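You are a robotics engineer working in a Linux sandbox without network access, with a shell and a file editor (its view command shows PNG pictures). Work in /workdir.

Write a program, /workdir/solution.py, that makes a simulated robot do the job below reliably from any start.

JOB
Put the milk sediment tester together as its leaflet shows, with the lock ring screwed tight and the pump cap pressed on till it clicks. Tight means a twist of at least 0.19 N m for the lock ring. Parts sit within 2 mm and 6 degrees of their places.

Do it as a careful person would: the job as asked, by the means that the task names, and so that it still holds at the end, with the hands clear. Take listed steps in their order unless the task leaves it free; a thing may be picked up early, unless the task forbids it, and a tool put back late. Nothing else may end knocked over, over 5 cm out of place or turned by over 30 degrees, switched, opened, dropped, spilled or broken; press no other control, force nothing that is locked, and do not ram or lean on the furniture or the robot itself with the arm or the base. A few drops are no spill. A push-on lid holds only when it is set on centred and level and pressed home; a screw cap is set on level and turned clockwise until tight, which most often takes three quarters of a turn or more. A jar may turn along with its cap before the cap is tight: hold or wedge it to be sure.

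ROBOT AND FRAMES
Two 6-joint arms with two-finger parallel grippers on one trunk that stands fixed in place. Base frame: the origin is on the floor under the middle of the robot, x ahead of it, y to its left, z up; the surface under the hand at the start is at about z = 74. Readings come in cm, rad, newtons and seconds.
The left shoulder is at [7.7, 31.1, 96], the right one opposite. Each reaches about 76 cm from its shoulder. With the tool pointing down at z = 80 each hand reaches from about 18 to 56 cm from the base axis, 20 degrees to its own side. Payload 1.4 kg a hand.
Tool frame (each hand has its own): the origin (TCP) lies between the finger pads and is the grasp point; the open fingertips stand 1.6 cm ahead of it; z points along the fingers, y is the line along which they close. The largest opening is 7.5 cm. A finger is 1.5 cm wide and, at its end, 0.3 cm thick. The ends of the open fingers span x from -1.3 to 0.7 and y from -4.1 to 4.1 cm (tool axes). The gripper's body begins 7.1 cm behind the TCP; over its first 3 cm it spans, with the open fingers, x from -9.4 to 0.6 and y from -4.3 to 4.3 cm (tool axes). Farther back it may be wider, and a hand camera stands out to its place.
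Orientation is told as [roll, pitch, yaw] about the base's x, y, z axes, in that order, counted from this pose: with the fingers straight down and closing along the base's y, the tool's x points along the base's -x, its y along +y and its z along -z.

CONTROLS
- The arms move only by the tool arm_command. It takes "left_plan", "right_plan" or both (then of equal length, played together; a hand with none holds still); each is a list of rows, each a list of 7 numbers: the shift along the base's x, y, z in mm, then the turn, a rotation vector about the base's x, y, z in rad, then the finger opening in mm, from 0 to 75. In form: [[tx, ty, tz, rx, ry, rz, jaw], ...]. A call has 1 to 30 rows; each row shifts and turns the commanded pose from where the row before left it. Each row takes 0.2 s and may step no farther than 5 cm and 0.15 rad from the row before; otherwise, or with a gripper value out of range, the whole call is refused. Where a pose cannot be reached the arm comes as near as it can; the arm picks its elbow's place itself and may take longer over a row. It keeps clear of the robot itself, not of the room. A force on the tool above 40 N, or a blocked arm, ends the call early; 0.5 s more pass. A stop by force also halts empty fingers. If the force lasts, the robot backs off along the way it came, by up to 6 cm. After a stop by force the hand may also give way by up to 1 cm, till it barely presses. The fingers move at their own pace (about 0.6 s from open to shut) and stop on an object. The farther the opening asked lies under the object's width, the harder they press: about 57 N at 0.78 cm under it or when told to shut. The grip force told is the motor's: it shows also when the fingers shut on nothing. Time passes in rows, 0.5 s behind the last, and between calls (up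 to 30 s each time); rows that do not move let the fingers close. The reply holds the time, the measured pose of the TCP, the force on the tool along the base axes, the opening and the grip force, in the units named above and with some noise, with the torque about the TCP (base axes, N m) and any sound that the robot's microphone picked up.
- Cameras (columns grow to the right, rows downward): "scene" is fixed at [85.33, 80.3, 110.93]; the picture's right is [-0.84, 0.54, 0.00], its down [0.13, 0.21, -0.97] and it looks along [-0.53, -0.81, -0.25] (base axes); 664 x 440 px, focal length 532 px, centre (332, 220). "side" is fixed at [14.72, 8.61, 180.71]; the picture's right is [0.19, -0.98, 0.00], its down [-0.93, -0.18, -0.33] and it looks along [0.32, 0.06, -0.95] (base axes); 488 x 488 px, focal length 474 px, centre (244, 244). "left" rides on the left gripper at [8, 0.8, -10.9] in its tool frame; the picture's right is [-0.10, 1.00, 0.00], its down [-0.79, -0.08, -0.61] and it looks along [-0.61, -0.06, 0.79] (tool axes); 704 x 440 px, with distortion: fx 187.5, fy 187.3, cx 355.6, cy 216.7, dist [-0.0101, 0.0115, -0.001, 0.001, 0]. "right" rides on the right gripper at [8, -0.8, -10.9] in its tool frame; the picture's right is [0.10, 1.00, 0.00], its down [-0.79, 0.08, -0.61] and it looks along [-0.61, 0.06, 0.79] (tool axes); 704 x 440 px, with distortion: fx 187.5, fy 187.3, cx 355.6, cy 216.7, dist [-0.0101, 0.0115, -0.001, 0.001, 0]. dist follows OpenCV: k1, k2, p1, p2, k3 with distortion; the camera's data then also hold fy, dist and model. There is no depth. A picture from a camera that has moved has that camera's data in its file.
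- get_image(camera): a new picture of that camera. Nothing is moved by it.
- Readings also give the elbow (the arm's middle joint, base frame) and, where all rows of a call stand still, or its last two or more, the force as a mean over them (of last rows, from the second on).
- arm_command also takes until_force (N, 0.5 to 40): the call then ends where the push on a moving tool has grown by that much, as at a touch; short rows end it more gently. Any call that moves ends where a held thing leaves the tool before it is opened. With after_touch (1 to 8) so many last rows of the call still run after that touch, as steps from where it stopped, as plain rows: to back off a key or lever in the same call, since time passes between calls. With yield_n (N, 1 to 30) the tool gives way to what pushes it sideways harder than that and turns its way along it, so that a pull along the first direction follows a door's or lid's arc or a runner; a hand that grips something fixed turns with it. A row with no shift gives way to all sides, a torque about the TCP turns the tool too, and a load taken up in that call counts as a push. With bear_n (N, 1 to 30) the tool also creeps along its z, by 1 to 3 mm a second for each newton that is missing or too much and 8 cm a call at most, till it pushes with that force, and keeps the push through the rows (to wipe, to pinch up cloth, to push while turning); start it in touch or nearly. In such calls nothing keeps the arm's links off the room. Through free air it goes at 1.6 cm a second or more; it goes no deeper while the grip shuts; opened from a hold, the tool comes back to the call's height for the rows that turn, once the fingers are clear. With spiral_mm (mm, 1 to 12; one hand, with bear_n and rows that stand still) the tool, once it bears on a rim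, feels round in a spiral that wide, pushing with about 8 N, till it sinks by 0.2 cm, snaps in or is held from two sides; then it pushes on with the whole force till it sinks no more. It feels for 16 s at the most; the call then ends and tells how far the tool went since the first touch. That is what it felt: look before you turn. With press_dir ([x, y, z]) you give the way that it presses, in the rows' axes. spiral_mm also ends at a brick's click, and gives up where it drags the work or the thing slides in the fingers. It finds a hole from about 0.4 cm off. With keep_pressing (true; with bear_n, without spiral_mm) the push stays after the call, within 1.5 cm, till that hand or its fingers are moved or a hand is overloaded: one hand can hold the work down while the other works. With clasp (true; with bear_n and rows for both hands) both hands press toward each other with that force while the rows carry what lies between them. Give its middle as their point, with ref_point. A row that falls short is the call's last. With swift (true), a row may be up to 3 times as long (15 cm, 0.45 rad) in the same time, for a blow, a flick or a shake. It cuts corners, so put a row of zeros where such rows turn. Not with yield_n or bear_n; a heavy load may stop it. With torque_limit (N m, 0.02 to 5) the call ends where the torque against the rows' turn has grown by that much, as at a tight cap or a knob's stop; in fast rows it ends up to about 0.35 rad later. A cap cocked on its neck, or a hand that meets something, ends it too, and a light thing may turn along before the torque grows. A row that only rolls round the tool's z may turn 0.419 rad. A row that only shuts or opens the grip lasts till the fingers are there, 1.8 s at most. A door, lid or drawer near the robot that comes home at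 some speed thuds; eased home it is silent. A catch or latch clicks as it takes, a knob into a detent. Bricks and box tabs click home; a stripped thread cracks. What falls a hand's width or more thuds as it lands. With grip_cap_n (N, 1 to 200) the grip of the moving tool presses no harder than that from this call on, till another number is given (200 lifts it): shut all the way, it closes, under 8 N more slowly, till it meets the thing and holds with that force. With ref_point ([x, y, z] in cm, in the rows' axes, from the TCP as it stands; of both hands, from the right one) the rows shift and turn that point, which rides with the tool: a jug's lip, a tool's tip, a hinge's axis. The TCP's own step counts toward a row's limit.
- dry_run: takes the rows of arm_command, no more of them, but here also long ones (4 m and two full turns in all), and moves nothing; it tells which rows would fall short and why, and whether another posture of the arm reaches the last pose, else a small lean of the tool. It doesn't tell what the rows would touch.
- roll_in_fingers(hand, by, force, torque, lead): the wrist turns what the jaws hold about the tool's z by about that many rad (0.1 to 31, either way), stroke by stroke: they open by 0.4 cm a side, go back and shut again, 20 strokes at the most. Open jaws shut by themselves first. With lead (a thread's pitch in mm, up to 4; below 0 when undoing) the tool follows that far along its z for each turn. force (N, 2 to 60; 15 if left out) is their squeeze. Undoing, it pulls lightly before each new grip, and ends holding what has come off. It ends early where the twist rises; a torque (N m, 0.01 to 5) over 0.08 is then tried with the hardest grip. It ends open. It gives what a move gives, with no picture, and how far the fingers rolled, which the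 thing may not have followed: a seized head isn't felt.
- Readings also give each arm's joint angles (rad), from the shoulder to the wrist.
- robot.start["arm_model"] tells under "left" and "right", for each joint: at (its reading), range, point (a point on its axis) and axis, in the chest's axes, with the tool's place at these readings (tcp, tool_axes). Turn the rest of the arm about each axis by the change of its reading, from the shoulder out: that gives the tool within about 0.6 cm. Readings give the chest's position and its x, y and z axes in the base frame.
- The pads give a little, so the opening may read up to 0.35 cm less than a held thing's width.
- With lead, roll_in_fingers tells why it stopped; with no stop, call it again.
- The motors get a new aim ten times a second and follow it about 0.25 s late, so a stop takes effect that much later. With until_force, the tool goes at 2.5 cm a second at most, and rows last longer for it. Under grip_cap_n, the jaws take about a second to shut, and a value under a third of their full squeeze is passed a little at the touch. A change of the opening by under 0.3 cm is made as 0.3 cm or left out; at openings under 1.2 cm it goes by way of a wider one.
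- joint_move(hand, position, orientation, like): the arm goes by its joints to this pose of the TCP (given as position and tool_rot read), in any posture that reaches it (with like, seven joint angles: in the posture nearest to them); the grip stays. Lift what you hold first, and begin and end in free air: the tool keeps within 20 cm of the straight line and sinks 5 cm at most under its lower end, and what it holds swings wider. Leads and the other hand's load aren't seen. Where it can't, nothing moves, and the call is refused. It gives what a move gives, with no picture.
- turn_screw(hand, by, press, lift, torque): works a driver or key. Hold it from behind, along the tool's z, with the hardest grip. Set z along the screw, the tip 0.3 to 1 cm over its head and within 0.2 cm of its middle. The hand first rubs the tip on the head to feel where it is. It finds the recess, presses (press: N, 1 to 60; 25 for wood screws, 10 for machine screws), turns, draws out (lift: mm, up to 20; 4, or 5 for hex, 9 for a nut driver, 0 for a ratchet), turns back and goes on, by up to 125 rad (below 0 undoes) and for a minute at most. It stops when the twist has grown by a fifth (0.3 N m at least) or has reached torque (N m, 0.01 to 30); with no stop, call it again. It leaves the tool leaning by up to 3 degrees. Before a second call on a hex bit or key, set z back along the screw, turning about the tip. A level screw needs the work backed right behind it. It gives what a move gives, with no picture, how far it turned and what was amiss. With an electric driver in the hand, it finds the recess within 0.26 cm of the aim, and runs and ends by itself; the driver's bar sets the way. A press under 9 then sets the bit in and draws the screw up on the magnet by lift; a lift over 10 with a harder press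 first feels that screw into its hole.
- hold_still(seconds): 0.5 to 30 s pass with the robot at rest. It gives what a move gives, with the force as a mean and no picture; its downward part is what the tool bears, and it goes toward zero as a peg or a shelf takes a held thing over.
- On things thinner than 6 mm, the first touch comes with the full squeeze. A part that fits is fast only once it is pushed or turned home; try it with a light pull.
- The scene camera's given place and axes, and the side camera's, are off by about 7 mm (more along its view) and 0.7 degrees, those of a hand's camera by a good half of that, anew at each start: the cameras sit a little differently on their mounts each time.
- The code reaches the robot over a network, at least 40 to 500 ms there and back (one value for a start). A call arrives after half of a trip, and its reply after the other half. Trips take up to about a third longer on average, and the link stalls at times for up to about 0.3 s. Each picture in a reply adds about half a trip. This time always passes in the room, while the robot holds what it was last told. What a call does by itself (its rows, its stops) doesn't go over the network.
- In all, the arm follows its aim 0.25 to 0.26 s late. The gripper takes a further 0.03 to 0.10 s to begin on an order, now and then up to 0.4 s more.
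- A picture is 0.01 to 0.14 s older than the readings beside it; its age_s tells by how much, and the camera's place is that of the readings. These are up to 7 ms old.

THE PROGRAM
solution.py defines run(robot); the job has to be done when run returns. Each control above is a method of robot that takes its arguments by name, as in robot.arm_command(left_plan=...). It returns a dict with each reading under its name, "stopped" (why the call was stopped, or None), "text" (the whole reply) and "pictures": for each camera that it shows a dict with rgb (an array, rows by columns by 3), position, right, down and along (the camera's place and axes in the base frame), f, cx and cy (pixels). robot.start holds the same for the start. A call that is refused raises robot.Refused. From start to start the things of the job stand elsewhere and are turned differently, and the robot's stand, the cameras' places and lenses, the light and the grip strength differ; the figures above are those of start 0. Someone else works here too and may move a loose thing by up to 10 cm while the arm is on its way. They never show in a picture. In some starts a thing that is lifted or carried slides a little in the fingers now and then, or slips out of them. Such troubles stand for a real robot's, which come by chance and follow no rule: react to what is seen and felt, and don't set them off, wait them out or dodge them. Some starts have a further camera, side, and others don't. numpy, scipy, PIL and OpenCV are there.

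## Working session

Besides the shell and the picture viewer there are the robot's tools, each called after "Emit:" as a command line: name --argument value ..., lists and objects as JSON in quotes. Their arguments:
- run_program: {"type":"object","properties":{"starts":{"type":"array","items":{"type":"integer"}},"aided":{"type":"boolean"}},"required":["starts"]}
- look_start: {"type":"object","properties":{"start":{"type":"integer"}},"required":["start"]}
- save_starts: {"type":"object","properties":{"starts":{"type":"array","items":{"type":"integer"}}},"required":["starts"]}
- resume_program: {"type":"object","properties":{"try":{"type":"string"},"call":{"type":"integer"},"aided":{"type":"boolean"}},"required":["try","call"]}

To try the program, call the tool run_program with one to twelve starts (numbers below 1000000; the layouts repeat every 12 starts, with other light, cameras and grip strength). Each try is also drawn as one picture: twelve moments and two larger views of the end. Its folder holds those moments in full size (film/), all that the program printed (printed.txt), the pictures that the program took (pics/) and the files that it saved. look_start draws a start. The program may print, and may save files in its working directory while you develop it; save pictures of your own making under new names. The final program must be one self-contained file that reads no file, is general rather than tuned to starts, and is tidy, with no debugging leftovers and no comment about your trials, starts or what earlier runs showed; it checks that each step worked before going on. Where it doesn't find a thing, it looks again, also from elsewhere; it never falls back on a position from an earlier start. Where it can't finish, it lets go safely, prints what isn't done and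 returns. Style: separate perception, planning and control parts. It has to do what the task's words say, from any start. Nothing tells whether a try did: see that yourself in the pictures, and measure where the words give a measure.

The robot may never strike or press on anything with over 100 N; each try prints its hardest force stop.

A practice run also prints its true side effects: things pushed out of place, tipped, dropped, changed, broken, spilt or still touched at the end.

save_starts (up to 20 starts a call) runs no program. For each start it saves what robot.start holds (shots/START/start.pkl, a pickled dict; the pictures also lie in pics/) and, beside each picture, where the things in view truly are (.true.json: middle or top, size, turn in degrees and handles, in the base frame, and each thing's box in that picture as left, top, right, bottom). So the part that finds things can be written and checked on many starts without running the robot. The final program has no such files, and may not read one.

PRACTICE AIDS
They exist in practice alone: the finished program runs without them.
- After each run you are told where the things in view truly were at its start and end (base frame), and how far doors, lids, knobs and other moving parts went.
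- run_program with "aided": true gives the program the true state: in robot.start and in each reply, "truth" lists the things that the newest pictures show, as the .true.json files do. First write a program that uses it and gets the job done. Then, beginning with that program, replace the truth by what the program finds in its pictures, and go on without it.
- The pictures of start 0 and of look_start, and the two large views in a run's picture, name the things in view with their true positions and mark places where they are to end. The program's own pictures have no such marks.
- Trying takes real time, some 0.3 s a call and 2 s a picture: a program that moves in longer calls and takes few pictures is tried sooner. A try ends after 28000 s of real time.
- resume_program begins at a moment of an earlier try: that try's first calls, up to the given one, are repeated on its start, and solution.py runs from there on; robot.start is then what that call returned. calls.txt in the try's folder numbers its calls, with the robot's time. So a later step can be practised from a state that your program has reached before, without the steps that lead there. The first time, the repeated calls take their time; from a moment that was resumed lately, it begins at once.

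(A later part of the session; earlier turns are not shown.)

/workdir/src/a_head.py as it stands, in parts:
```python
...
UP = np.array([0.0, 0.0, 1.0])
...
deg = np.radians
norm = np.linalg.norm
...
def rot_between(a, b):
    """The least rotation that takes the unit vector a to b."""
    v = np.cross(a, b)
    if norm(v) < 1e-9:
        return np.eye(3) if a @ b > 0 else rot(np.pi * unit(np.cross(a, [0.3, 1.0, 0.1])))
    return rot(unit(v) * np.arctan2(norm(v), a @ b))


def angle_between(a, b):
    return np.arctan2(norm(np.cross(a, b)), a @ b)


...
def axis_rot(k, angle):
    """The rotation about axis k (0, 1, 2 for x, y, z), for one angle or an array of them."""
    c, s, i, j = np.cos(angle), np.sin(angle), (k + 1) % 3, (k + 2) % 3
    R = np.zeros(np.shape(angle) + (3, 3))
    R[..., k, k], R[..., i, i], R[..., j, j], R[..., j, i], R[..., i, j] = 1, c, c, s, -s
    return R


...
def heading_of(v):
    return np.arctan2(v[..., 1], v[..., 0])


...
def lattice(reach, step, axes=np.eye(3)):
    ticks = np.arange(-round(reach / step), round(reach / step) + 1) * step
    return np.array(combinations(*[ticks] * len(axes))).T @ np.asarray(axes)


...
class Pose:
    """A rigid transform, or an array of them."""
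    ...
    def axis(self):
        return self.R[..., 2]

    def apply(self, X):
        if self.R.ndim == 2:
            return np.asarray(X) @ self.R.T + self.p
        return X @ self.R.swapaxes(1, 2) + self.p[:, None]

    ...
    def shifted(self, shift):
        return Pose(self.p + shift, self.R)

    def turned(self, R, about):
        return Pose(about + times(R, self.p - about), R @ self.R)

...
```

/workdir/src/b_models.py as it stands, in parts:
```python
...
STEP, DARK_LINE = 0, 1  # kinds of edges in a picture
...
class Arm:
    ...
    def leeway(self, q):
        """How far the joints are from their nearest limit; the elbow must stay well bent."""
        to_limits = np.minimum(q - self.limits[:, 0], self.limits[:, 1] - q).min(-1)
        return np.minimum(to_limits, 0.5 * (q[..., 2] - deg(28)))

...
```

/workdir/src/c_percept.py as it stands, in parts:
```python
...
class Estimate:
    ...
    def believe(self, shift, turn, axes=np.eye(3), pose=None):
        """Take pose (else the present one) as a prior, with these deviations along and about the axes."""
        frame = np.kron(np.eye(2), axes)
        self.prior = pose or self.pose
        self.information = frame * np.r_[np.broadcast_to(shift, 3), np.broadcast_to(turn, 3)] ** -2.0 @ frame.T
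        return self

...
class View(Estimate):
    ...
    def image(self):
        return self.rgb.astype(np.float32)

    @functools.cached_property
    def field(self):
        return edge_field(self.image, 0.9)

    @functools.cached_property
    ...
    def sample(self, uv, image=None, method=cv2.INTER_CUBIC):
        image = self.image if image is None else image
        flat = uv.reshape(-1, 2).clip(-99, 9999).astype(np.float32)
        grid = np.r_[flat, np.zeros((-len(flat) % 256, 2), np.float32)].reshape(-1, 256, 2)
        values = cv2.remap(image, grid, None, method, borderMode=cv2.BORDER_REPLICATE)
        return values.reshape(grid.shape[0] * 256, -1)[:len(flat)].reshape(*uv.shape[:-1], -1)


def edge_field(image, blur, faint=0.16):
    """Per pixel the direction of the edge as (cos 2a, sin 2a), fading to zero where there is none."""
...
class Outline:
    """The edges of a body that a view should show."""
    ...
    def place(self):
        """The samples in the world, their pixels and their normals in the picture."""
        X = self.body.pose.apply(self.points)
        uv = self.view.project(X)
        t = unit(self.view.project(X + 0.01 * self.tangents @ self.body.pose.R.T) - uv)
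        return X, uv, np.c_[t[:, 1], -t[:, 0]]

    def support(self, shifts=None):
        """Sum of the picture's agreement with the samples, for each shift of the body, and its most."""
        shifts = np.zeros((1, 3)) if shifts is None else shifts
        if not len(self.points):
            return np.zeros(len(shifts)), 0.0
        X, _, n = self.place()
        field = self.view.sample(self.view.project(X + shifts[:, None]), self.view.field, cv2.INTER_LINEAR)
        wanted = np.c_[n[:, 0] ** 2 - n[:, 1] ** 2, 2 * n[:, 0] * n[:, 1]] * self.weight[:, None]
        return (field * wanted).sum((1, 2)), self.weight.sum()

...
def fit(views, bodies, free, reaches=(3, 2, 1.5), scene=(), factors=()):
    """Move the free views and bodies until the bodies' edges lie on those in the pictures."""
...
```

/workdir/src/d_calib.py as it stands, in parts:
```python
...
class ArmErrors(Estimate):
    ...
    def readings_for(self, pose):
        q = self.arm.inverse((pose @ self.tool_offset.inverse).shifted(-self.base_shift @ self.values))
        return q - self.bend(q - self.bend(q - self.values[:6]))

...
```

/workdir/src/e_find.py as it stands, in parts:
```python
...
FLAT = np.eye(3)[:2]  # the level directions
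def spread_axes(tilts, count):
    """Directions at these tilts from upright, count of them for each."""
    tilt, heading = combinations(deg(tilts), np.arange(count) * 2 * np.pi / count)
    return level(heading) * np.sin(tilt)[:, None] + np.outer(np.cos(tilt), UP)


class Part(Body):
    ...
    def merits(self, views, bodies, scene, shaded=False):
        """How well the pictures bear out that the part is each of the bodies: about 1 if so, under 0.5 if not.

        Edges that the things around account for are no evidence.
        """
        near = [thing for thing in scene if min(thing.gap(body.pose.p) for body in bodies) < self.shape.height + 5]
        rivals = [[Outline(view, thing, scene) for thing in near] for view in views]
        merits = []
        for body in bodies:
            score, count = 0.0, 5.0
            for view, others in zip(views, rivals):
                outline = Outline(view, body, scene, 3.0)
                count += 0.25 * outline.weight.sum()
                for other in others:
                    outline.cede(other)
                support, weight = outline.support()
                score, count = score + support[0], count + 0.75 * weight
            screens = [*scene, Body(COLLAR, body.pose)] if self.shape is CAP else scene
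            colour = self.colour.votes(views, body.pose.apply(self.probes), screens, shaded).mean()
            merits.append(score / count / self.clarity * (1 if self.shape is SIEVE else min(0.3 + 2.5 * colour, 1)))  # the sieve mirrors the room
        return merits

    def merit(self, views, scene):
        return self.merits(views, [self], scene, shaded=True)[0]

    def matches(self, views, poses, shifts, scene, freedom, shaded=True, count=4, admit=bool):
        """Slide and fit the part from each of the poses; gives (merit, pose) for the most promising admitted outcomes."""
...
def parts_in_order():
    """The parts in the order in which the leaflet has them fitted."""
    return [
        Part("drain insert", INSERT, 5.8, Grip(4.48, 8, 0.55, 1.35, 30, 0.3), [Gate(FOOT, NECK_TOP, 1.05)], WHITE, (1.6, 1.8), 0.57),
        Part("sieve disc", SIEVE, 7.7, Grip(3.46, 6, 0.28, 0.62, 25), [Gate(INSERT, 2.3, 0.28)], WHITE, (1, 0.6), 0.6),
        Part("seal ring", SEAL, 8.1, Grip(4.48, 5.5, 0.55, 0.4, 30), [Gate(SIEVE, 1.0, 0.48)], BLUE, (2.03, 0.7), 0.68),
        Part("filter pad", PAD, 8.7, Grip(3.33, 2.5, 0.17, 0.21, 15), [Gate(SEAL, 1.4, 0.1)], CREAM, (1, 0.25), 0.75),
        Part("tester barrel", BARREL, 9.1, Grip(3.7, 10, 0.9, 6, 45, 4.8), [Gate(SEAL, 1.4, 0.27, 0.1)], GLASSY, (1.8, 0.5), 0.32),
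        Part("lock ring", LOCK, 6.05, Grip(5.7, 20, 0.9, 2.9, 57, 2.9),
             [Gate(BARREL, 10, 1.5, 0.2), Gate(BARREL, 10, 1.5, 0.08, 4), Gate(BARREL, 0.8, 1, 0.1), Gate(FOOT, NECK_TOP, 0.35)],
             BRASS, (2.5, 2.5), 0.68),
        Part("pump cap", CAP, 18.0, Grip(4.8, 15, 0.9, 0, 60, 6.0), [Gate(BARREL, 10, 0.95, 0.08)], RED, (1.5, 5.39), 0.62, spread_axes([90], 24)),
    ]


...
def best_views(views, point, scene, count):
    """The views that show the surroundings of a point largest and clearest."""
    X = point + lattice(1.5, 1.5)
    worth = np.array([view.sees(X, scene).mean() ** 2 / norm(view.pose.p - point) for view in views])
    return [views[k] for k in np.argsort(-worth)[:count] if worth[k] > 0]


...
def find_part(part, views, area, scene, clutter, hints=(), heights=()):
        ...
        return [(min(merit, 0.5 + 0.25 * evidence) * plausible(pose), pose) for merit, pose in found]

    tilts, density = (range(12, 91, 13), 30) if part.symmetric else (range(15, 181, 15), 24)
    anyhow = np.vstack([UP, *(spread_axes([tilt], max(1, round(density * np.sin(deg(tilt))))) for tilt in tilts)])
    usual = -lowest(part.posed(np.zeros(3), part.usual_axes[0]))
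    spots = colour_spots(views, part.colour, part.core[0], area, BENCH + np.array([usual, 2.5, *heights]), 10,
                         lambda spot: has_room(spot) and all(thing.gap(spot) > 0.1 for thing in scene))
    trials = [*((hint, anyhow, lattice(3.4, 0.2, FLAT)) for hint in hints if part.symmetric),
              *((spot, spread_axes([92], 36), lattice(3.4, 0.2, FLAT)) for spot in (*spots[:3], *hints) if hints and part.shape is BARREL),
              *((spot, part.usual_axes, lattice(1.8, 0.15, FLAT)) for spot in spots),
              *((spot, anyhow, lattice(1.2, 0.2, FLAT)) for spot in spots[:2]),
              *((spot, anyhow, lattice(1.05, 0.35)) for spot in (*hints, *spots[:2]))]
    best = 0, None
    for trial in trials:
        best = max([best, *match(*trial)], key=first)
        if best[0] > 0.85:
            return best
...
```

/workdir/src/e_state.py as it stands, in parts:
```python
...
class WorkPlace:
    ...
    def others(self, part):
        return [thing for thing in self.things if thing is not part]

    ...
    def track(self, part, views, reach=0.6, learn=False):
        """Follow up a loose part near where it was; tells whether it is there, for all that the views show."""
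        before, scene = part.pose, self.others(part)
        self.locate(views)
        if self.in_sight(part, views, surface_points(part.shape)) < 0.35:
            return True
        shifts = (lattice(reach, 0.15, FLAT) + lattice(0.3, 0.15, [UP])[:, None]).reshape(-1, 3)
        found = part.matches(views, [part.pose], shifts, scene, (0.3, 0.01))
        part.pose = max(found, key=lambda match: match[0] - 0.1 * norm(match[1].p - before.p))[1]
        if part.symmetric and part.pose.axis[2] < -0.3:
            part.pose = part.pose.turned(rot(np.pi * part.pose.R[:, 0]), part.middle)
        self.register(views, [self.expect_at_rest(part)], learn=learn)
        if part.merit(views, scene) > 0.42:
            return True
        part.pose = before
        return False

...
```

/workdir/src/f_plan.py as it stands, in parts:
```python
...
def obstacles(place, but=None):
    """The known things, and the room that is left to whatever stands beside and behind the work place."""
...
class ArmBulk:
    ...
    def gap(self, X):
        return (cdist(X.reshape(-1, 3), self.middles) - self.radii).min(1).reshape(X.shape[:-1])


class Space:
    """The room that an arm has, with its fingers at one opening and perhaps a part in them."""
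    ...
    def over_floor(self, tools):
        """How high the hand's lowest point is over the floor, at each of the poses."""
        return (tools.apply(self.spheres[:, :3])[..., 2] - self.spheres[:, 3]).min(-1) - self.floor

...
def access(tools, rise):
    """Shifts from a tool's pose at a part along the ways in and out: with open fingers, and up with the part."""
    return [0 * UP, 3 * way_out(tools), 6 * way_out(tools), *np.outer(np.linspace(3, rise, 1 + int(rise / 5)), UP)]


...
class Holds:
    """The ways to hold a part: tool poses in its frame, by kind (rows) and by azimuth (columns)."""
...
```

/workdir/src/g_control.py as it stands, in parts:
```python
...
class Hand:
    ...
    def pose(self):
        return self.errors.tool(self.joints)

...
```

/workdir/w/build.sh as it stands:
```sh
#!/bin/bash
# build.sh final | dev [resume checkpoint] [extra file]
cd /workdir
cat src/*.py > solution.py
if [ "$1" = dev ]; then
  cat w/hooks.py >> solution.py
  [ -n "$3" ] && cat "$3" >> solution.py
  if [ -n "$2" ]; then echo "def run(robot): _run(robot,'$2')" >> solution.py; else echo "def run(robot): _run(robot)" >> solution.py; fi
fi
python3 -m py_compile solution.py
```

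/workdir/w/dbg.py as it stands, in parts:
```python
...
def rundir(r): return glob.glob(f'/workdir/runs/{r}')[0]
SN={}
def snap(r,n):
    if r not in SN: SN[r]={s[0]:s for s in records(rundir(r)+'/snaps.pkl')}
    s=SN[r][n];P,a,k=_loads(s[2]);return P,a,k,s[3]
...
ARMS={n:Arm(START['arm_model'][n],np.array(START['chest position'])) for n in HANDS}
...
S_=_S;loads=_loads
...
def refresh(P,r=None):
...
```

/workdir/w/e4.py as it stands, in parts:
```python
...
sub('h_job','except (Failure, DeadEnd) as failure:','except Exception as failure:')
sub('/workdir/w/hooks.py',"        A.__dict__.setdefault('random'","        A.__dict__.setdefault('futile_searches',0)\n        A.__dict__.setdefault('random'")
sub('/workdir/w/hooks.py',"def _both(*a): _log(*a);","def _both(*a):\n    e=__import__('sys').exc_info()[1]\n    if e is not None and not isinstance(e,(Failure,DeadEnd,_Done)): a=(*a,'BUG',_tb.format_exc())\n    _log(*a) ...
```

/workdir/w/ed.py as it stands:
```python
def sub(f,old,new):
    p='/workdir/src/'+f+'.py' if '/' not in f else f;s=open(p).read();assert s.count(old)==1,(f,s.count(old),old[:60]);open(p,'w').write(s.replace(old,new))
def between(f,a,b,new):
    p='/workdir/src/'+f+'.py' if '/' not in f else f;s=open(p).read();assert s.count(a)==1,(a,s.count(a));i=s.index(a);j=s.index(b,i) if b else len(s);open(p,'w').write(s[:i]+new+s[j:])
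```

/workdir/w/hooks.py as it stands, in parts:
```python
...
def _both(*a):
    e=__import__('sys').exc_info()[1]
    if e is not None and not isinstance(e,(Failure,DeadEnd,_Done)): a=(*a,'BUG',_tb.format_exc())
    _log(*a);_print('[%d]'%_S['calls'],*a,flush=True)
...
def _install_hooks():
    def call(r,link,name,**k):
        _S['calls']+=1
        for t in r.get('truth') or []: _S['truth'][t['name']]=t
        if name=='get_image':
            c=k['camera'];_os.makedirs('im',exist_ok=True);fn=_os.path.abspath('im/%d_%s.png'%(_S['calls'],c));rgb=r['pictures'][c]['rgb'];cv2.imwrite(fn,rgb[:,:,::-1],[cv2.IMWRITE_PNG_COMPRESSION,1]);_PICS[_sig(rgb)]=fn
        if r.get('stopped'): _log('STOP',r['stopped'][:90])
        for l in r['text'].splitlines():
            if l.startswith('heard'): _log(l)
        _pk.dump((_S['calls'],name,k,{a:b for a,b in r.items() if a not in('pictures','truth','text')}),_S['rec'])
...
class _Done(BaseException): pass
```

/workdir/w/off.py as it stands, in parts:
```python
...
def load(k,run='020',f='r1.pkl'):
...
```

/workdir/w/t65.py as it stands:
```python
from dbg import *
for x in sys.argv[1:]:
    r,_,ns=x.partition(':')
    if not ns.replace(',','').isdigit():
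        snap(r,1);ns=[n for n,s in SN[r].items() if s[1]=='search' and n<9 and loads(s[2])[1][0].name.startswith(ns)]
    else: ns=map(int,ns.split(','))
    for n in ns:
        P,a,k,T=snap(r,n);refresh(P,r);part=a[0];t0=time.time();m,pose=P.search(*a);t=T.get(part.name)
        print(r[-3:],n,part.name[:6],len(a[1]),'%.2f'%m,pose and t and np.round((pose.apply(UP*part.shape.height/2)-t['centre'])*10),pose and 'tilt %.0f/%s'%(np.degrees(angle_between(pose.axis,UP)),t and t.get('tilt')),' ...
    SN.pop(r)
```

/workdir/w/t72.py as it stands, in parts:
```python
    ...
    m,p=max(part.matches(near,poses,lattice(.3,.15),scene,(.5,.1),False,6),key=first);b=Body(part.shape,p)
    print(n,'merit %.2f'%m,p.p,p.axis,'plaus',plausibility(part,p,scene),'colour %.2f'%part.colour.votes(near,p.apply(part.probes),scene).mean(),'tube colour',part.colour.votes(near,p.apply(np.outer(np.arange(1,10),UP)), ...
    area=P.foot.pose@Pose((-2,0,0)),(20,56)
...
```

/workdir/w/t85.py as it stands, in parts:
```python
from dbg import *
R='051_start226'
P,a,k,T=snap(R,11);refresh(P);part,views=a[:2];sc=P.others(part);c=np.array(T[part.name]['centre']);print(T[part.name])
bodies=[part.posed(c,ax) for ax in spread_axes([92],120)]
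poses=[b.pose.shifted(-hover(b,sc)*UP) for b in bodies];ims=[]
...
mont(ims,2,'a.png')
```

View /workdir/w/a.png

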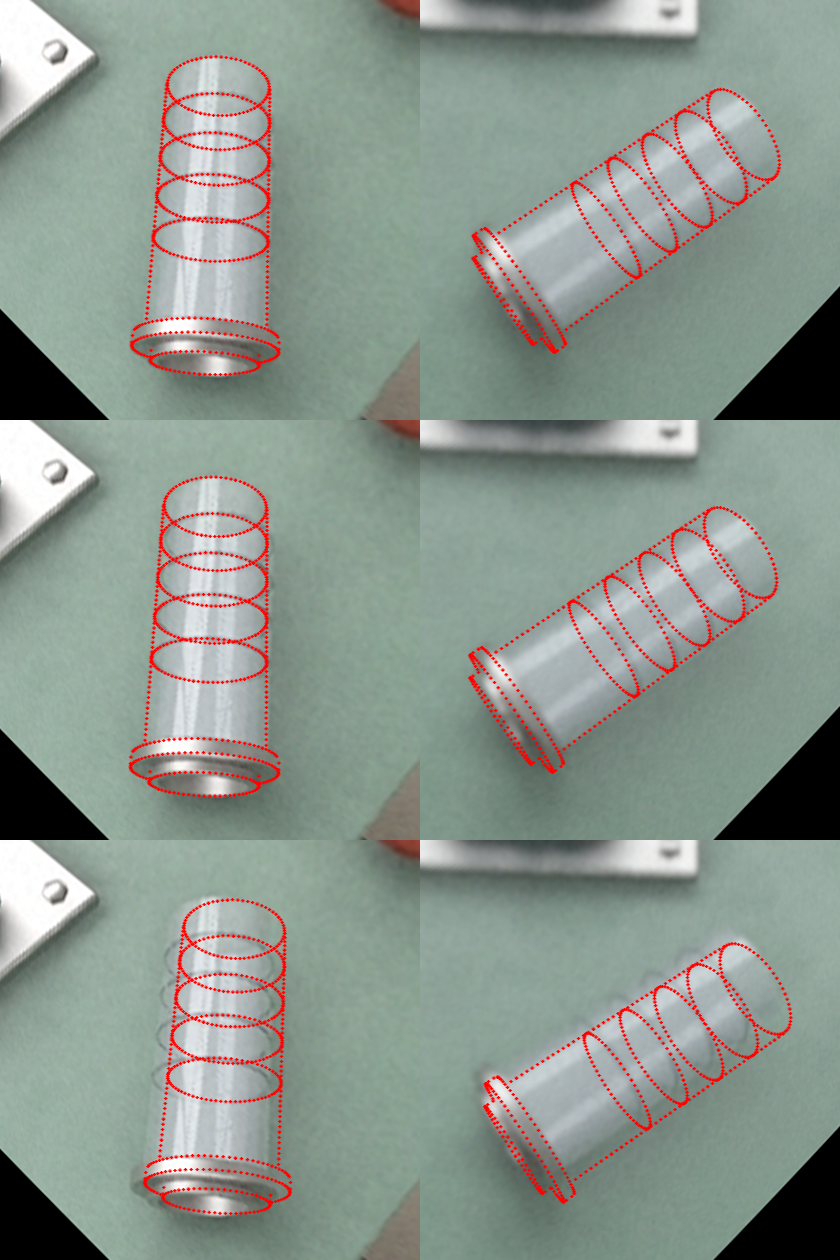

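```bash
cd /workdir/w; export OMP_NUM_THREADS=1 OPENBLAS_NUM_THREADS=1; cat > t86.py <<'EOF'
from dbg import *
def line_field(image, blur, faint):
    smooth = cv2.GaussianBlur(np.sqrt(image.mean(2) + 10), (0, 0), blur)
    xx, yy, xy = (cv2.Sobel(smooth, -1, *order, scale=0.25) for order in ((2, 0), (0, 2), (1, 1)))
    strength=np.hypot(xx - yy, 2 * xy)
    gain = (xx + yy > 0) * strength / (strength**2 + faint**2)
    return np.dstack([(xx - yy) * gain, 2 * xy * gain])
def parts(views,body,sc):
    out=[]
    for fld,kind in ((lambda v:v.field,0),(lambda v:v.field,1),*[(lambda v,b=b,f=f:line_field(v.image,b,f),1) for b,f in ((.7,.05),(.9,.03),(.9,.05),(1.1,.03))]):
        s=w=0
        for v in views:
            o=Outline(v,body,sc,3.)
            if not len(o.points): continue
            X,uv,n=o.place();m=o.kind==kind
            f=v.sample(uv,fld(v),cv2.INTER_LINEAR);s+=((f*np.c_[n[:,0]**2-n[:,1]**2,2*n[:,0]*n[:,1]]).sum(1)*o.weight)[m].sum();w+=o.weight[m].sum()
        out.append(s/(w+3))
        if len(out)<3: out.append(w/100)
    return np.array(out)
for x in sys.argv[1:]:
    r,_,ns=x.partition(':');snap(r,1)
    ns=list(map(int,ns.split(','))) if ns else [n for n,s in SN[r].items() if s[1] in('track','track_held','inspect') and loads(s[2])[1][0].name.startswith('tester')][::2][:7]
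    for n in ns:
        P,a,k,T=snap(r,n);refresh(P);part,views=a[:2];name=SN[r][n][1];sc=P.others(part);c=np.array(T[part.name]['centre'])
        if name=='search':
            line=[l for l in open(rundir(r)+'/log.txt') if '#%d search'%n in l][0];p=np.array(line.split('[')[2].split(']')[0].split(),float)
            views=best_views(views,p,sc,6);axes=spread_axes([92],72) if p[2]>76 else [UP]
            m,part.pose=max(part.matches(views,[Pose(p,rot_between(UP,ax)) for ax in axes],lattice(.3,.15),sc,(.5,.1),False),key=first)
        else: getattr(P,name)(*a,**k)
        print(r[-3:],n,name[:10].ljust(10),len(views),'err %4.0f'%(10*norm(part.middle-c)),'tilt %3.0f'%np.degrees(angle_between(part.pose.axis,UP)),'merit %.2f'%part.merit(views,sc),parts(views,part,sc),flush=True)
    SN.pop(r)
EOF
timeout 570 python3 t86.py 051_start226:4,5,7,8,11,14,15,17,18,22,26 050_start226:14,19,24,25,34,39 046_start228 046_start229 046_start231
```

```text
226 4 track      1 err    2 tilt  92 merit 1.02 [0.47 1.8  0.17 0.49 0.51 0.5  0.48]
226 5 track      1 err    3 tilt  92 merit 1.12 [0.6  1.66 0.11 0.42 0.42 0.41 0.41]
226 7 track_held 1 err    2 tilt  91 merit 1.29 [0.58 1.41 0.2  0.15 0.15 0.14 0.11]
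226 8 track_held 1 err    3 tilt  90 merit 1.10 [ 0.61  1.4   0.02 -0.   -0.03 -0.03 -0.07]
226 11 search     2 err  331 tilt   1 merit 0.59 [0.18 1.77 0.19 0.13 0.15 0.14 0.15]
226 14 search     3 err  469 tilt   1 merit 1.04 [0.39 1.99 0.27 0.15 0.17 0.16 0.18]
226 15 search     4 err   41 tilt   0 merit 0.41 [0.14 5.2  0.12 0.05 0.05 0.05 0.06]
226 17 search     6 err    1 tilt  92 merit 0.45 [0.32 7.56 0.01 0.41 0.44 0.41 0.44]
226 18 search     4 err    1 tilt  92 merit 0.48 [0.34 4.85 0.02 0.45 0.49 0.46 0.48]
226 22 search     4 err  472 tilt   1 merit 0.86 [0.28 2.76 0.28 0.2  0.2  0.2  0.19]
226 26 search     2 err   42 tilt   1 merit 0.64 [0.29 2.27 0.12 0.04 0.03 0.03 0.04]
226 14 track      1 err  450 tilt   0 merit 0.69 [0.16 1.62 0.27 0.22 0.23 0.22 0.22]
226 19 track      1 err  446 tilt   0 merit 0.77 [0.21 1.45 0.28 0.13 0.13 0.13 0.14]
226 24 track_held 1 err  461 tilt   2 merit 0.64 [0.24 1.65 0.17 0.12 0.11 0.11 0.1 ]
226 25 track_held 2 err  230 tilt   9 merit 0.42 [0.2  3.07 0.08 0.09 0.08 0.08 0.08]
226 34 track      1 err  366 tilt   0 merit 0.44 [0.13 1.68 0.15 0.1  0.1  0.1  0.1 ]
226 39 search     2 err  366 tilt   1 merit 0.61 [0.18 2.52 0.21 0.14 0.15 0.15 0.16]
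228 43 track      1 err    1 tilt   0 merit 1.07 [0.53 1.47 0.16 0.67 0.68 0.65 0.66]
228 45 track      1 err    1 tilt   0 merit 0.98 [0.47 1.78 0.16 0.63 0.6  0.58 0.54]
228 47 track_held 2 err    2 tilt   0 merit 0.90 [0.46 3.08 0.12 0.56 0.54 0.52 0.48]
228 49 track_held 2 err    3 tilt   0 merit 0.92 [0.5  3.04 0.16 0.64 0.62 0.61 0.59]
229 55 track      1 err    3 tilt   0 merit 1.08 [0.59 1.54 0.11 0.7  0.71 0.67 0.69]
229 57 track      1 err    3 tilt   0 merit 0.98 [0.53 1.84 0.11 0.63 0.64 0.6  0.61]
229 59 track_held 1 err    3 tilt   1 merit 0.99 [0.56 1.58 0.08 0.7  0.71 0.68 0.68]
229 61 track_held 2 err    1 tilt   0 merit 0.96 [0.48 3.16 0.13 0.66 0.65 0.63 0.61]
229 63 track_held 2 err    1 tilt   0 merit 0.87 [0.48 3.09 0.1  0.66 0.65 0.63 0.61]
229 65 inspect    2 err    0 tilt   0 merit 0.83 [0.49 3.42 0.15 0.64 0.66 0.64 0.64]
231 44 track      1 err    2 tilt   0 merit 1.31 [0.66 1.48 0.19 0.51 0.52 0.51 0.5 ]
231 46 track      1 err    2 tilt   0 merit 1.08 [0.54 1.82 0.16 0.49 0.47 0.47 0.42]
231 48 track_held 2 err    1 tilt   0 merit 1.04 [0.5  3.07 0.16 0.61 0.61 0.59 0.57]
231 50 track_held 2 err    1 tilt   0 merit 1.05 [0.57 3.03 0.18 0.62 0.63 0.61 0.6 ]
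```

```bash
cd /workdir/w; export OMP_NUM_THREADS=1 OPENBLAS_NUM_THREADS=1; grep -n "\.field\|edge_field" ../src/*.py | cut -c1-170; cat > t87.py <<'EOF'
from dbg import *
# re-run recorded track/held/inspect snapshots of a part; print error and merit
pre=sys.argv[1]
for r in sys.argv[2:]:
    snap(r,1);out=[]
    for n in [n for n,s in SN[r].items() if s[1] in('track','track_held','inspect') and loads(s[2])[1][0].name.startswith(pre)][:12]:
        P,a,k,T=snap(r,n);refresh(P);part,views=a[:2];name=SN[r][n][1];sc=P.others(part)
        ok=getattr(P,name)(*a,**k);t=T.get(part.name)
        out.append('%s%.2f/%.0f'%({'track':'t','track_held':'h','inspect':'i'}[name]+('' if ok else '!'),part.merit(views,sc),10*norm(part.middle-t['centre']) if t else -1))
    print(r[-3:],*out,flush=True);SN.pop(r)
EOF
(python3 t87.py tester 046_start228 046_start229 046_start230 046_start231 046_start232 046_start233 045_start217 045_start219 > old_b.txt; ) & python3 t87.py lock 046_start228 046_start229 046_start230 046_start231 045_start217 > old_l.txt; wait; cat old_b.txt old_l.txt
```

```text
../src/c_percept.py:58:        return edge_field(self.image, 0.9)
../src/c_percept.py:107:def edge_field(image, blur, faint=0.16):
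../src/c_percept.py:141:        field = self.view.sample(self.view.project(X + shifts[:, None]), self.view.field, cv2.INTER_LINEAR)
228 t1.07/1 t1.03/1 t0.98/1 h0.97/1 h0.90/2 h0.93/3 h0.92/3 i0.83/2
229 t1.08/3 t1.01/3 t0.98/3 t0.96/3 h0.99/3 h0.94/1 h0.96/1 h0.94/1 h0.87/1 h0.82/1 i0.83/0
230 t1.28/2 t1.20/2 t1.10/2 h1.00/2 h1.09/2 h1.05/2 h0.95/3 h0.95/2 i0.94/2
231 t1.31/2 t1.19/2 t1.08/2 h1.34/2 h1.04/1 h1.15/1 h1.05/1 i1.05/1
232 t1.17/0 t1.26/1 t1.11/2 t1.18/2 h1.01/2 h1.02/1 h0.96/1 h0.99/0 h0.90/1 h0.95/1 i0.86/0
233 t1.03/1 t0.96/1 t0.88/1 h0.88/2 h0.92/1 h0.88/0 h0.74/1 h0.82/1 h0.81/1 h0.81/1 i0.83/1
217 t1.23/2 t1.21/3 t1.26/3 h1.13/3 h0.99/2 h1.03/1 h1.08/1 h0.90/1 i0.84/1
219 t1.32/2 t1.20/2 t1.22/2 h1.28/2 h1.15/1 h1.11/0 h1.14/0 i0.93/1
228 t1.02/4 t0.94/4 t0.89/4 h0.86/5 h1.02/2 h0.80/1 h0.88/2 h0.87/2 h0.92/2 h0.96/2 h0.94/2 h0.91/3
229 t1.03/1 t0.82/1 t0.97/2 h0.95/1 h0.90/1 h0.95/2 h0.87/2 h0.89/2 h0.90/2 h0.85/1 h0.97/1 h0.98/1
230 t1.08/1 t0.87/3 t0.99/1 t0.97/1 h0.99/2 h0.88/2 h0.88/2 h0.85/2 h0.87/2 h0.92/2 h1.04/2 h1.05/2
231 t1.08/3 t0.98/2 t0.97/2 h0.94/2 h0.97/2 h0.85/2 h0.92/2 h0.88/1 h0.86/1 h0.89/1 h0.89/1 h0.92/1
217 t1.05/1 t0.92/1 t0.94/2 t0.93/2 t0.90/2 h0.97/2 h0.92/1 h1.01/3 h0.88/2 h0.95/1 h0.97/1 h0.92/1
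```

```bash
cd /workdir/w; export OMP_NUM_THREADS=1 OPENBLAS_NUM_THREADS=1; cp -r ../src src_before_lines; cat > e1.py <<'EOF'
from ed import *
sub('c_percept','''    def field(self):
        return edge_field(self.image, 0.9)
''','''    def field(self):
        return np.dstack([edge_field(self.image), line_field(self.image)])
''')
sub('c_percept','def edge_field(image, blur, faint=0.16):','def edge_field(image, blur=0.9, faint=0.16):')
sub('c_percept','''    return np.dstack([(xx - yy) * gain, 2 * xy * gain])
''','''    return np.dstack([(xx - yy) * gain, 2 * xy * gain])


def line_field(image, blur=0.8, faint=0.04):
    """The same for thin dark lines."""
    smooth = cv2.GaussianBlur(np.sqrt(image.mean(2) + 10), (0, 0), blur)
    xx, yy, xy = (cv2.Sobel(smooth, -1, *order, scale=0.25) for order in ((2, 0), (0, 2), (1, 1)))
    strength = np.hypot(xx - yy, 2 * xy)
    gain = (xx + yy > 0) * strength / (strength ** 2 + faint ** 2)
    return np.dstack([(xx - yy) * gain, 2 * xy * gain])
''')
sub('c_percept','''        return (field * wanted).sum((1, 2)), self.weight.sum()''','''        wanted = np.hstack([wanted * (self.kind == kind)[:, None] for kind in (STEP, DARK_LINE)])
        return field.reshape(len(shifts), -1) @ wanted.ravel().astype(np.float32), self.weight.sum()''')
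sub('e_find','GLASSY, (1.8, 0.5), 0.32)','GLASSY, (1.8, 0.5), 0.52)')
sub('e_find','''        for body in bodies:
            fit(views, [body], [body.believe(*freedom)], (3, 2, 1.5), scene)''','''        for body in bodies:
            fit(views, [body], [body.believe(*freedom)], (3, 2, 1.5), scene)''')
EOF
python3 e1.py; (python3 t87.py tester 046_start228 046_start229 046_start230 046_start231 046_start232 046_start233 045_start217 045_start219 > new_b.txt; ) & python3 t87.py lock 046_start228 046_start229 046_start230 046_start231 045_start217 > new_l.txt; wait; cat new_b.txt new_l.txt; python3 t85.py
```

```text
228 t1.17/1 t1.09/1 t1.05/1 h1.10/1 h0.98/2 h1.01/3 h1.06/3 i1.04/2
229 t1.25/3 t1.15/3 t1.12/3 t1.15/3 h1.23/3 h1.08/1 h1.09/1 h1.05/1 h1.08/1 h1.06/1 i1.04/0
230 t1.30/2 t1.15/2 t1.13/2 h1.10/2 h1.05/2 h0.97/2 h0.95/3 h0.96/2 i0.95/2
231 t1.11/2 t1.04/2 t0.95/2 h1.14/2 h1.07/1 h1.12/1 h1.08/0 i1.07/1
232 t1.32/0 t1.32/1 t1.27/2 t1.28/2 h1.23/2 h1.12/1 h1.10/1 h1.16/0 h1.15/1 h1.17/1 i1.08/0
233 t1.15/1 t1.08/1 t0.98/1 h1.13/2 h1.07/1 h1.00/0 h0.97/1 h0.98/1 h0.99/1 h0.99/1 i0.97/1
217 t1.27/2 t1.22/3 t1.27/3 h1.33/3 h1.09/2 h1.13/1 h1.09/1 h1.07/1 i1.00/1
219 t1.11/2 t0.99/2 t0.98/2 h1.08/2 h1.05/1 h1.10/0 h1.08/0 i1.01/1
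228 t1.03/4 t1.01/4 t1.05/4 h1.05/5 h1.09/2 h0.98/1 h1.00/2 h0.98/2 h1.01/2 h0.98/2 h0.95/2 h0.98/3
229 t1.02/1 t0.92/1 t1.07/2 h1.07/1 h1.02/1 h1.00/2 h1.01/2 h0.98/2 h0.97/1 h0.93/1 h1.00/1 h1.01/1
230 t1.13/1 t0.86/3 t0.93/1 t0.89/1 h1.07/2 h1.02/1 h1.02/2 h0.98/2 h0.96/2 h0.99/2 h1.01/2 h1.02/2
231 t1.10/3 t1.05/2 t1.07/2 h1.06/3 h1.05/2 h0.95/1 h0.97/1 h0.96/1 h0.93/1 h0.90/1 h0.90/1 h0.98/1
217 t1.01/1 t0.87/2 t1.06/2 t1.01/2 t0.98/2 h1.12/2 h1.01/1 h1.02/1 h0.94/1 h1.00/1 h1.00/1 h0.98/1
{'name': 'tester barrel', 'centre': [37.7, -4.6, 76.1], 'size': [4.5, 4.5, 10.0], 'yaw': 39.0, 'tilt': 92, 'foot_top_z': [73.6, 78.5]}
0.7865666346568134 [-1.41  0.45  0.01] -51.17455947186754 92.29914932637746 [((np.float64(0.52341863989937), np.float64(329.3)), np.float64(0.40195519311961125)), ((np.float64(0.2687280224558371), np.float64(282.2)), np.float64(0.41066692743195293))]
1.0452740536149006 [-1.93  0.87  1.18] -51.14954211553282 92.37178764157022 [((np.float64(0.5435425078797483), np.float64(329.0)), np.float64(0.38326024620405313)), ((np.float64(0.1725387441200053), np.float64(283.9)), np.float64(0.4067669483900142))]
0.8938003783338004 [ 0.14 -0.   -1.29] -50.82516652265949 92.5393774447104 [((np.float64(0.25863051124442815), np.float64(323.79999999999995)), np.float64(0.45399739209488915)), ((np.float64(0.46477619673357623), np.float64(280.6)), np.float64(0.4627501405964695))]
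```

```bash
cd /workdir/w; export OMP_NUM_THREADS=1 OPENBLAS_NUM_THREADS=1; cat > e1.py <<'EOF'
from ed import *
sub('e_state','''        found = part.matches(views, [part.pose], shifts, scene, (0.3, 0.01))
''','''        rolled = deg([0, 4, -4, 8, -8, 12, -12]) if abs(before.axis[2]) < 0.3 and reach > 0.5 else [0]
        found = part.matches(views, [before.turned(axis_rot(2, turn), part.middle) for turn in rolled], shifts, scene, (0.3, 0.01))
''')
sub('e_find','''(spot, spread_axes([92], 36), lattice(3.4, 0.2, FLAT)) for spot in (*spots[:3], *hints)''','''(spot, spread_axes([92], 72), lattice(3.25, 0.25, FLAT)) for spot in (*spots[:3], *hints)''')
EOF
python3 e1.py; (timeout 560 python3 t65.py 051_start226:2,11,12,14,15,17,18,20,22,26,29 > o1.txt) & timeout 560 python3 t65.py 046_start226:tester 046_start228:tester 046_start229:tester 046_start225:tester 046_start227:tester 046_start230:tester 046_start231:tester 046_start232:tester 046_start233:tester 046_start235:tester 046_start236:tester 050_start226:7,9,10,40,47; wait; cat o1.txt; python3 t87.py tester 051_start226
```

```text
226 7 tester 12 0.85 [-0. -1. -1.] tilt 0/0 44s
228 7 tester 12 1.13 [-0. -1.  1.] tilt 0/0 2s
229 7 tester 12 0.99 [ 1.  1. -1.] tilt 0/0 2s
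225 7 tester 12 0.97 [-2.  0. -1.] tilt 0/0 2s
227 7 tester 12 1.22 [-0.  1.  0.] tilt 0/0 2s
230 7 tester 12 0.98 [-1.  3. -0.] tilt 0/0 2s
231 7 tester 12 1.10 [0. 1. 0.] tilt 0/0 2s
232 7 tester 12 0.94 [ 0.  1. -0.] tilt 0/0 2s
233 7 tester 12 0.77 [-1.  1. -0.] tilt 0/0 34s
235 7 tester 12 1.14 [-1. -0.  1.] tilt 0/0 2s
236 7 tester 12 0.96 [ 0. -1.  0.] tilt 0/0 2s
226 7 tester 2 0.91 [ 0. -1. -1.] tilt 92/92 3s
226 9 tester 2 0.24 [-178. -622.    2.] tilt 92/92 26s
226 10 tester 3 0.31 [ 5. 29.  0.] tilt 93/92 43s
226 40 tester 4 0.73 [-2. -1. -1.] tilt 92/92 52s
226 47 tester 2 0.95 [-0. -1. -0.] tilt 92/92 4s
226 2 tester 4 0.93 [ 0. -2. -1.] tilt 92/92 7s
226 11 tester 2 0.82 [-1.  0. -1.] tilt 92/92 45s
226 12 tester 4 0.82 [-1.  0. -1.] tilt 92/92 45s
226 14 tester 8 0.79 [-1.  0. -1.] tilt 92/92 81s
226 15 tester 10 0.79 [-1.  0. -1.] tilt 92/92 95s
226 17 tester 14 0.80 [-0. -0. -1.] tilt 93/92 131s
226 18 tester 14 0.71 [-1.  1.  1.] tilt 92/92 97s
226 i0.22/211 t0.94/2 t0.98/3 t0.97/2 h1.13/2 h0.91/2 h0.96/3 t0.78/1 t0.44/472 t!0.22/472 t!0.20/476
```

```bash
cd /workdir/w; cat > e1.py <<'EOF'
from ed import *
sub('e_find','GLASSY, (1.8, 0.5), 0.52)','GLASSY, (1.8, 0.5), 0.46)')
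sub('/workdir/w/hooks.py',"        _S['calls']+=1\n","        _S['calls']+=1\n        if _time.process_time()>900: _both('CPU LIMIT');raise _Done()\n")
EOF
python3 e1.py; cd ..; w/build.sh dev /workdir/runs/046_start226/ck_592.pkl
```

```text
(no output)
```

Emit:
resume_program --try "046_start226" --call 592 --aided true

```text
start 226: the program ran to its end; ended at 1579 s after 142 calls; force stops 0; side effects: none; picture: runs/052_start226/film.png
truly, at the start (base frame, cm): drain insert middle [32.7, 7.0, 75.1], turned -17.0 degrees; sieve disc middle [48.3, 13.7, 76.4], turned -85.0 degrees; seal ring middle [42.6, 31.8, 74.7], turned -100.0 degrees; filter pad middle [43.0, 14.0, 76.4], turned -90.0 degrees; tester barrel middle [62.8, 13.9, 79.0], turned 79.0 degrees; lock ring middle [56.3, -24.2, 76.2], turned -19.0 degrees; pump cap middle [39.4, -19.6, 76.4], turned -70.0 degrees; test sample middle [39.0, 43.5, 78.0], turned -90.0 degrees; test sample middle [46.5, 43.5, 78.0], turned -90.0 degrees; test sample middle [39.0, 51.0, 78.0], turned -90.0 degrees; test sample middle [54.0, 43.5, 78.0], turned -90.0 degrees; test sample middle [46.5, 51.0, 78.0], turned -90.0 degrees; test sample middle [39.0, 58.5, 78.0], turned -90.0 degrees; clamp knob middle [46.0, -42.5, 75.1], turned -90.0 degrees; test sample middle [46.5, 58.5, 78.0], turned -90.0 degrees
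truly, at the end (base frame, cm): drain insert middle [51.9, 0.0, 80.9], turned 60.0 degrees; sieve disc middle [51.9, 0.0, 82.2], turned 167.0 degrees; seal ring middle [51.9, 0.1, 82.8], turned -150.0 degrees; filter pad middle [51.9, 0.0, 82.9], turned -138.0 degrees; tester barrel middle [68.1, 4.2, 76.1], turned 162.0 degrees; lock ring middle [56.3, -24.2, 76.2], turned -19.0 degrees; pump cap middle [39.4, -19.6, 76.4], turned -70.0 degrees; test sample middle [39.0, 43.5, 78.0], turned -90.0 degrees; test sample middle [46.5, 43.5, 78.0], turned -90.0 degrees; test sample middle [39.0, 51.0, 78.0], turned -90.0 degrees; rubber stopper middle [37.8, -50.5, 75.9], turned -90.0 degrees; clamp knob middle [46.0, -42.5, 75.1], turned -90.0 degrees; rubber stopper middle [43.0, -50.5, 75.9], turned -90.0 degrees; test sample middle [46.5, 51.0, 78.0], turned -90.0 degrees; rubber stopper middle [37.8, -56.5, 75.9], turned -90.0 degrees; test sample middle [54.0, 43.5, 78.0], turned -90.0 degrees
[647] tester barrel: it slipped out of the fingers
[668] tester barrel: there is no way to take hold of it
[676] tester barrel: there is no way to take hold of it
[684] tester barrel: there is no way to take hold of it
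[692] tester barrel: there is no way to take hold of it
[701] tester barrel: there is no way to take hold of it
[709] tester barrel: there is no way to take hold of it
[717] tester barrel: there is no way to take hold of it
[725] tester barrel: there is no way to take hold of it
[733] tester barrel: there is no way to take hold of it
[734] Not done: tester barrel, lock ring, pump cap
[734] TRUE off drai [-1  0  0] siev [-1  0  0] seal [-1  1  0] filt [-1  0  0] test [ 161   42 -120] lock [  43 -242  -61] pump [-126 -196 -197]
[734] END real 216s cpu 115s stack 4
```

```bash
cd /workdir; cat runs/052_start226/log.txt | cut -c1-200 | head -30; cd w; cat t30.py; python3 t30.py 052_start226 left 625 650
```

```text
[592 1113s] ==== checkpoint tester
[607 1144s] #1 held tester 0.27 off [-1.   0.6 -1. ] tilt 12.4/92 true off [ 158.   91. -120.] in hand [4.71 0.02 5.85]
[615 1172s] #2 search tester barrel 4 1.09 [62.87  8.08 76.2 ]  est-true [-0.1 -1.7 -1.2] tilt 93/92
[615 1172s] ==== checkpoint tester
[615 1172s] PLAN tester barrel cost 10.1 left hd 10 tilt 43 stage [34.74 -0.11 76.25]
[621 1196s] #3 track tester barrel True 1.09  est-true [-0.1 -2.4 -0.3] tilt 92/92
[624 1201s] #4 track tester barrel True 1.20  est-true [ 0.8 -2.2 -1.4] tilt 92/92
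[634 1216s] #5 track tester barrel True 1.20  est-true [ 1.3 -1.7 -1.5] tilt 92/92
[642 1227s] #6 track tester barrel True 1.13  est-true [ 0.3 -1.8 -1.3] tilt 92/92
[644 1232s] shut left 3.65
[646 1234s] #7 held tester 1.36 off [104.8  81.2 -48.3] tilt 93.5/93  est-true [-0.8 -0.8 -0.6] tilt 93/93 in hand [ 3.08  0.04 -2.04]
[647 1238s] STOP stopped in row 8 (left hand): the held thing left the tool; the commanded pose is now the 
[647 1238s] heard: thud
[647 1238s] tester barrel: it slipped out of the fingers
[647 1238s] ==== checkpoint tester
[660 1271s] #8 search tester barrel 2 0.88 [66.62 -0.79 76.24]  est-true [-0.8 -1.9 -0.3] tilt 92/92
[668 1302s] #9 search tester barrel 4 0.87 [66.6  -0.82 76.27]  est-true [-1.2 -2.2 -0.3] tilt 92/92
[668 1302s] ==== checkpoint tester
[668 1302s] tester barrel: there is no way to take hold of it
[668 1302s] ==== checkpoint tester
[676 1336s] #10 search tester barrel 2 0.88 [66.64 -0.87 76.2 ]  est-true [-0.2 -2.8 -1. ] tilt 92/92
[676 1336s] ==== checkpoint tester
[676 1336s] tester barrel: there is no way to take hold of it
[676 1336s] ==== checkpoint tester
[684 1369s] #11 search tester barrel 2 0.88 [66.64 -0.85 76.26]  est-true [-0.5 -2.5 -0.6] tilt 92/92
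[684 1369s] ==== checkpoint tester
[684 1369s] tester barrel: there is no way to take hold of it
[684 1369s] ==== checkpoint tester
[692 1401s] #12 search tester barrel 2 0.86 [66.64 -0.85 76.26]  est-true [-0.6 -2.5 -0.4] tilt 92/92
[692 1401s] ==== checkpoint tester
from dbg import *
R=rec(sys.argv[1]);h=sys.argv[2];a,b=int(sys.argv[3]),int(sys.argv[4]);arm=ARMS[h];p0=None
for n,name,k,r in R:
    if h+'_position' not in r or not a<=n<=b: continue
    p=rpose(r,h);p0=p0 or p;d=p.minus(p0);rows=np.array(k.get(h+'_plan',np.zeros((1,7))));s=rows[:,:6].sum(0)
    print(n,name[:4],'%.1f'%r['time'],len(rows),'cmd',s[:3].round(0),np.degrees(s[3:]).round(0),'at',(d[:3]*10).round(1),np.degrees(d[3:]).round(1),'F',r[h+'_wrist_force'],'T',r[h+'_ft_torque'],r[h+'_opening'],(r['stopped'] or '')[:60])
625 arm_ 1204.8 7 cmd [  9.   2. -24.] [ 0.  0. -0.] at [0. 0. 0.] [0. 0. 0.] F [-2.7, 1.1, 1.6] T [-0.05, -0.04, 0.0] 5.25 
626 arm_ 1206.2 3 cmd [-1.  5. -1.] [0. 0. 0.] at [-1.3  5.5 -5.6] [0.4 0.3 0.1] F [3.4, -1.3, -0.4] T [0.02, 0.02, 0.08] 5.25 
627 arm_ 1207.6 3 cmd [1. 1. 4.] [0. 0. 0.] at [-0.9  5.8 -4.3] [0.4 0.2 0.1] F [3.0, -1.2, -1.2] T [-0.03, -0.03, 0.05] 5.25 
628 arm_ 1209.0 3 cmd [0. 1. 3.] [0. 0. 0.] at [-1.4  7.8 -2. ] [0.4 0.4 0.2] F [2.2, -1.6, -1.7] T [0.0, -0.01, 0.0] 5.25 
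629 arm_ 1210.6 3 cmd [ 1. -1.  1.] [0. 0. 0.] at [-2.4  8.  -1.8] [0.5 0.7 0.1] F [-1.8, 0.9, -0.1] T [0.01, 0.01, 0.03] 5.25 
630 arm_ 1212.0 3 cmd [ 1. -1.  0.] [0. 0. 0.] at [2.2 6.1 6.2] [ 0.3 -0.1  0.2] F [-3.4, 0.6, 1.4] T [-0.04, -0.04, -0.01] 5.25 
631 arm_ 1213.4 3 cmd [-3.  0. -6.] [0. 0. 0.] at [0.5 5.7 1.8] [0.3 0.  0.1] F [6.5, -2.9, -1.1] T [0.03, 0.07, 0.01] 5.25 
632 arm_ 1214.7 3 cmd [-1. -0. -2.] [0. 0. 0.] at [-1.1  5.8 -1.9] [0.3 0.3 0.1] F [1.4, 0.0, 0.8] T [-0.01, 0.06, 0.01] 5.25 
633 hold 1216.0 1 cmd [0. 0. 0.] [0. 0. 0.] at [-1.2  5.8 -2. ] [0.3 0.3 0.1] F [0.2, -0.2, 0.3] T [0.01, 0.01, -0.02] 5.25 
635 arm_ 1218.4 3 cmd [-1. -2.  1.] [0. 0. 0.] at [-3.1  5.1 -3.9] [ 0.4  0.5 -0. ] F [-1.3, 1.3, -0.2] T [0.0, 0.01, -0.04] 5.25 
636 arm_ 1219.7 3 cmd [ 0. -2.  2.] [0. 0. 0.] at [-2.1  3.3 -1.9] [ 0.4  0.3 -0. ] F [-2.2, 1.1, -0.4] T [-0.02, 0.03, -0.01] 5.25 
637 arm_ 1221.1 3 cmd [-1. -1.  1.] [0. 0. 0.] at [-1.3  2.5 -0.4] [ 0.4  0.2 -0. ] F [-2.2, 1.9, 0.6] T [0.0, 0.0, -0.01] 5.25 
638 arm_ 1222.5 3 cmd [-1. -1. -1.] [0. 0. 0.] at [-4.3  1.6 -3.7] [ 0.5  0.5 -0.2] F [1.7, 0.1, -0.1] T [-0.01, 0.03, -0.06] 5.25 
639 arm_ 1223.9 3 cmd [1. 0. 2.] [0. 0. 0.] at [-4.4  1.8 -3.7] [ 0.5  0.5 -0.2] F [-0.9, 0.8, 0.3] T [-0.04, -0.03, -0.05] 5.25 
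640 arm_ 1225.3 3 cmd [1. 0. 2.] [0. 0. 0.] at [-2.9  1.9 -0.7] [ 0.5  0.4 -0. ] F [-1.7, 0.7, -0.8] T [-0.02, -0.04, -0.03] 5.25 
641 hold 1226.6 1 cmd [0. 0. 0.] [0. 0. 0.] at [-2.9  1.9 -0.7] [ 0.5  0.4 -0. ] F [-1.6, -0.1, -0.5] T [-0.01, 0.01, 0.0] 5.25 
643 arm_ 1230.5 5 cmd [0. 0. 0.] [0. 0. 0.] at [-1.9  1.6  2.1] [ 0.4  0.3 -0. ] F [0.9, 0.7, -0.4] T [0.01, -0.02, -0.01] 3.65 
644 hold 1231.8 1 cmd [0. 0. 0.] [0. 0. 0.] at [-1.9  1.6  2.1] [ 0.4  0.3 -0. ] F [0.3, 0.0, 0.1] T [0.04, 0.01, -0.02] 3.65 
645 arm_ 1234.0 7 cmd [-0.  0. 30.] [ 0. -0. -0.] at [-6.2  3.3 21.6] [ 0.8  1.5 -0. ] F [0.7, 0.0, -1.5] T [-0.01, -0.03, -0.03] 3.65 
647 arm_ 1238.5 9 cmd [-67.  24. 129.] [ 0.  0. -0.] at [-67.5  27.  159. ] [0.8 0.6 0.1] F [1.4, -0.1, -0.4] T [0.01, -0.05, 0.05] 2.35 stopped in row 8 (left hand): the held thing left the tool; 
648 arm_ 1240.1 3 cmd [0. 0. 0.] [0. 0. 0.] at [-67.9  25.1 159.4] [ 0.7  0.5 -0.1] F [-2.2, 1.4, -0.5] T [-0.02, -0.07, -0.02] 4.95 
649 hold 1241.5 1 cmd [0. 0. 0.] [0. 0. 0.] at [-67.9  25.1 159.5] [ 0.7  0.5 -0.1] F [-1.3, 0.8, -0.1] T [0.02, -0.03, 0.0] 4.95 
650 arm_ 1243.1 3 cmd [ 0.  0. 10.] [0. 0. 0.] at [-67.7  25.3 166. ] [ 0.9  0.7 -0.1] F [-1.7, 0.9, -1.8] T [0.01, 0.01, -0.02] 4.95 
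```

```bash
cd /workdir/w; export OMP_NUM_THREADS=1 OPENBLAS_NUM_THREADS=1; cat > t88.py <<'EOF'
from dbg import *
b,calls,tr,pics=pickle.load(open(sys.argv[1],'rb'));S_['robot']=None
A=loads(b);P=A.place;part=P.next_part;print(part.name,part.pose.p,part.pose.axis,'leaflet gap',P.leaflet.gap(part.middle))
H=Holds(part)
for hand in A.hands:
    sp=Space(hand,obstacles(P,but=part),H.opening);T=part.pose@H.tools;sh=T.p.shape[:2];T=Pose(T.p.reshape(-1,3),T.R.reshape(-1,3,3))
    q=np.array([hand.errors.readings_for(T.shifted(s)) for s in access(T,3)]);lee=np.degrees(hand.arm.leeway(q).min(0));fl=sp.over_floor(T)
    ok=np.isfinite(np.repeat(H.costs,sh[1]));print(hand.name,(ok&(lee>3)).sum(),(ok&(lee>3)&(fl>-.15)).sum())
    for k in sorted(np.flatnonzero(ok&(lee>0)),key=lambda k:-fl[k])[:12]:
        X=T[k].apply(sp.spheres[:,:3]);g=[(o.gap(X)-sp.spheres[:,3]).min() for o in sp.obstacles]
        print('  kind',k//sh[1],'lee %.0f floor %.2f'%(lee[k],fl[k]),'obst',np.argmin(g),'%.2f'%min(g),'tilt %.0f hd %.0f'%(np.degrees(angle_between(T[k].axis,-UP)),np.degrees(heading_of(T[k].axis))),'skew %.0f'%np.degrees(np.arcsin(T.R[k,2,1])),np.degrees(q[0,k]).round())
EOF
python3 t88.py /workdir/runs/052_start226/ck_668.pkl; python3 -c "
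from dbg import *
print(np.degrees(ARMS['left'].limits))"
```

```text
[[-148.  173.]
 [ -88.  118.]
 [   2.  175.]
 [ -88.   88.]
 [   2.  178.]
 [-118.  118.]]Traceback (most recent call last):
  File "/workdir/w/t88.py", line 3, in <module>
    A=loads(b);P=A.place;part=P.next_part;print(part.name,part.pose.p,part.pose.axis,'leaflet gap',P.leaflet.gap(part.middle))
                                                          ^^^^^^^^^^^
AttributeError: 'NoneType' object has no attribute 'p'
```

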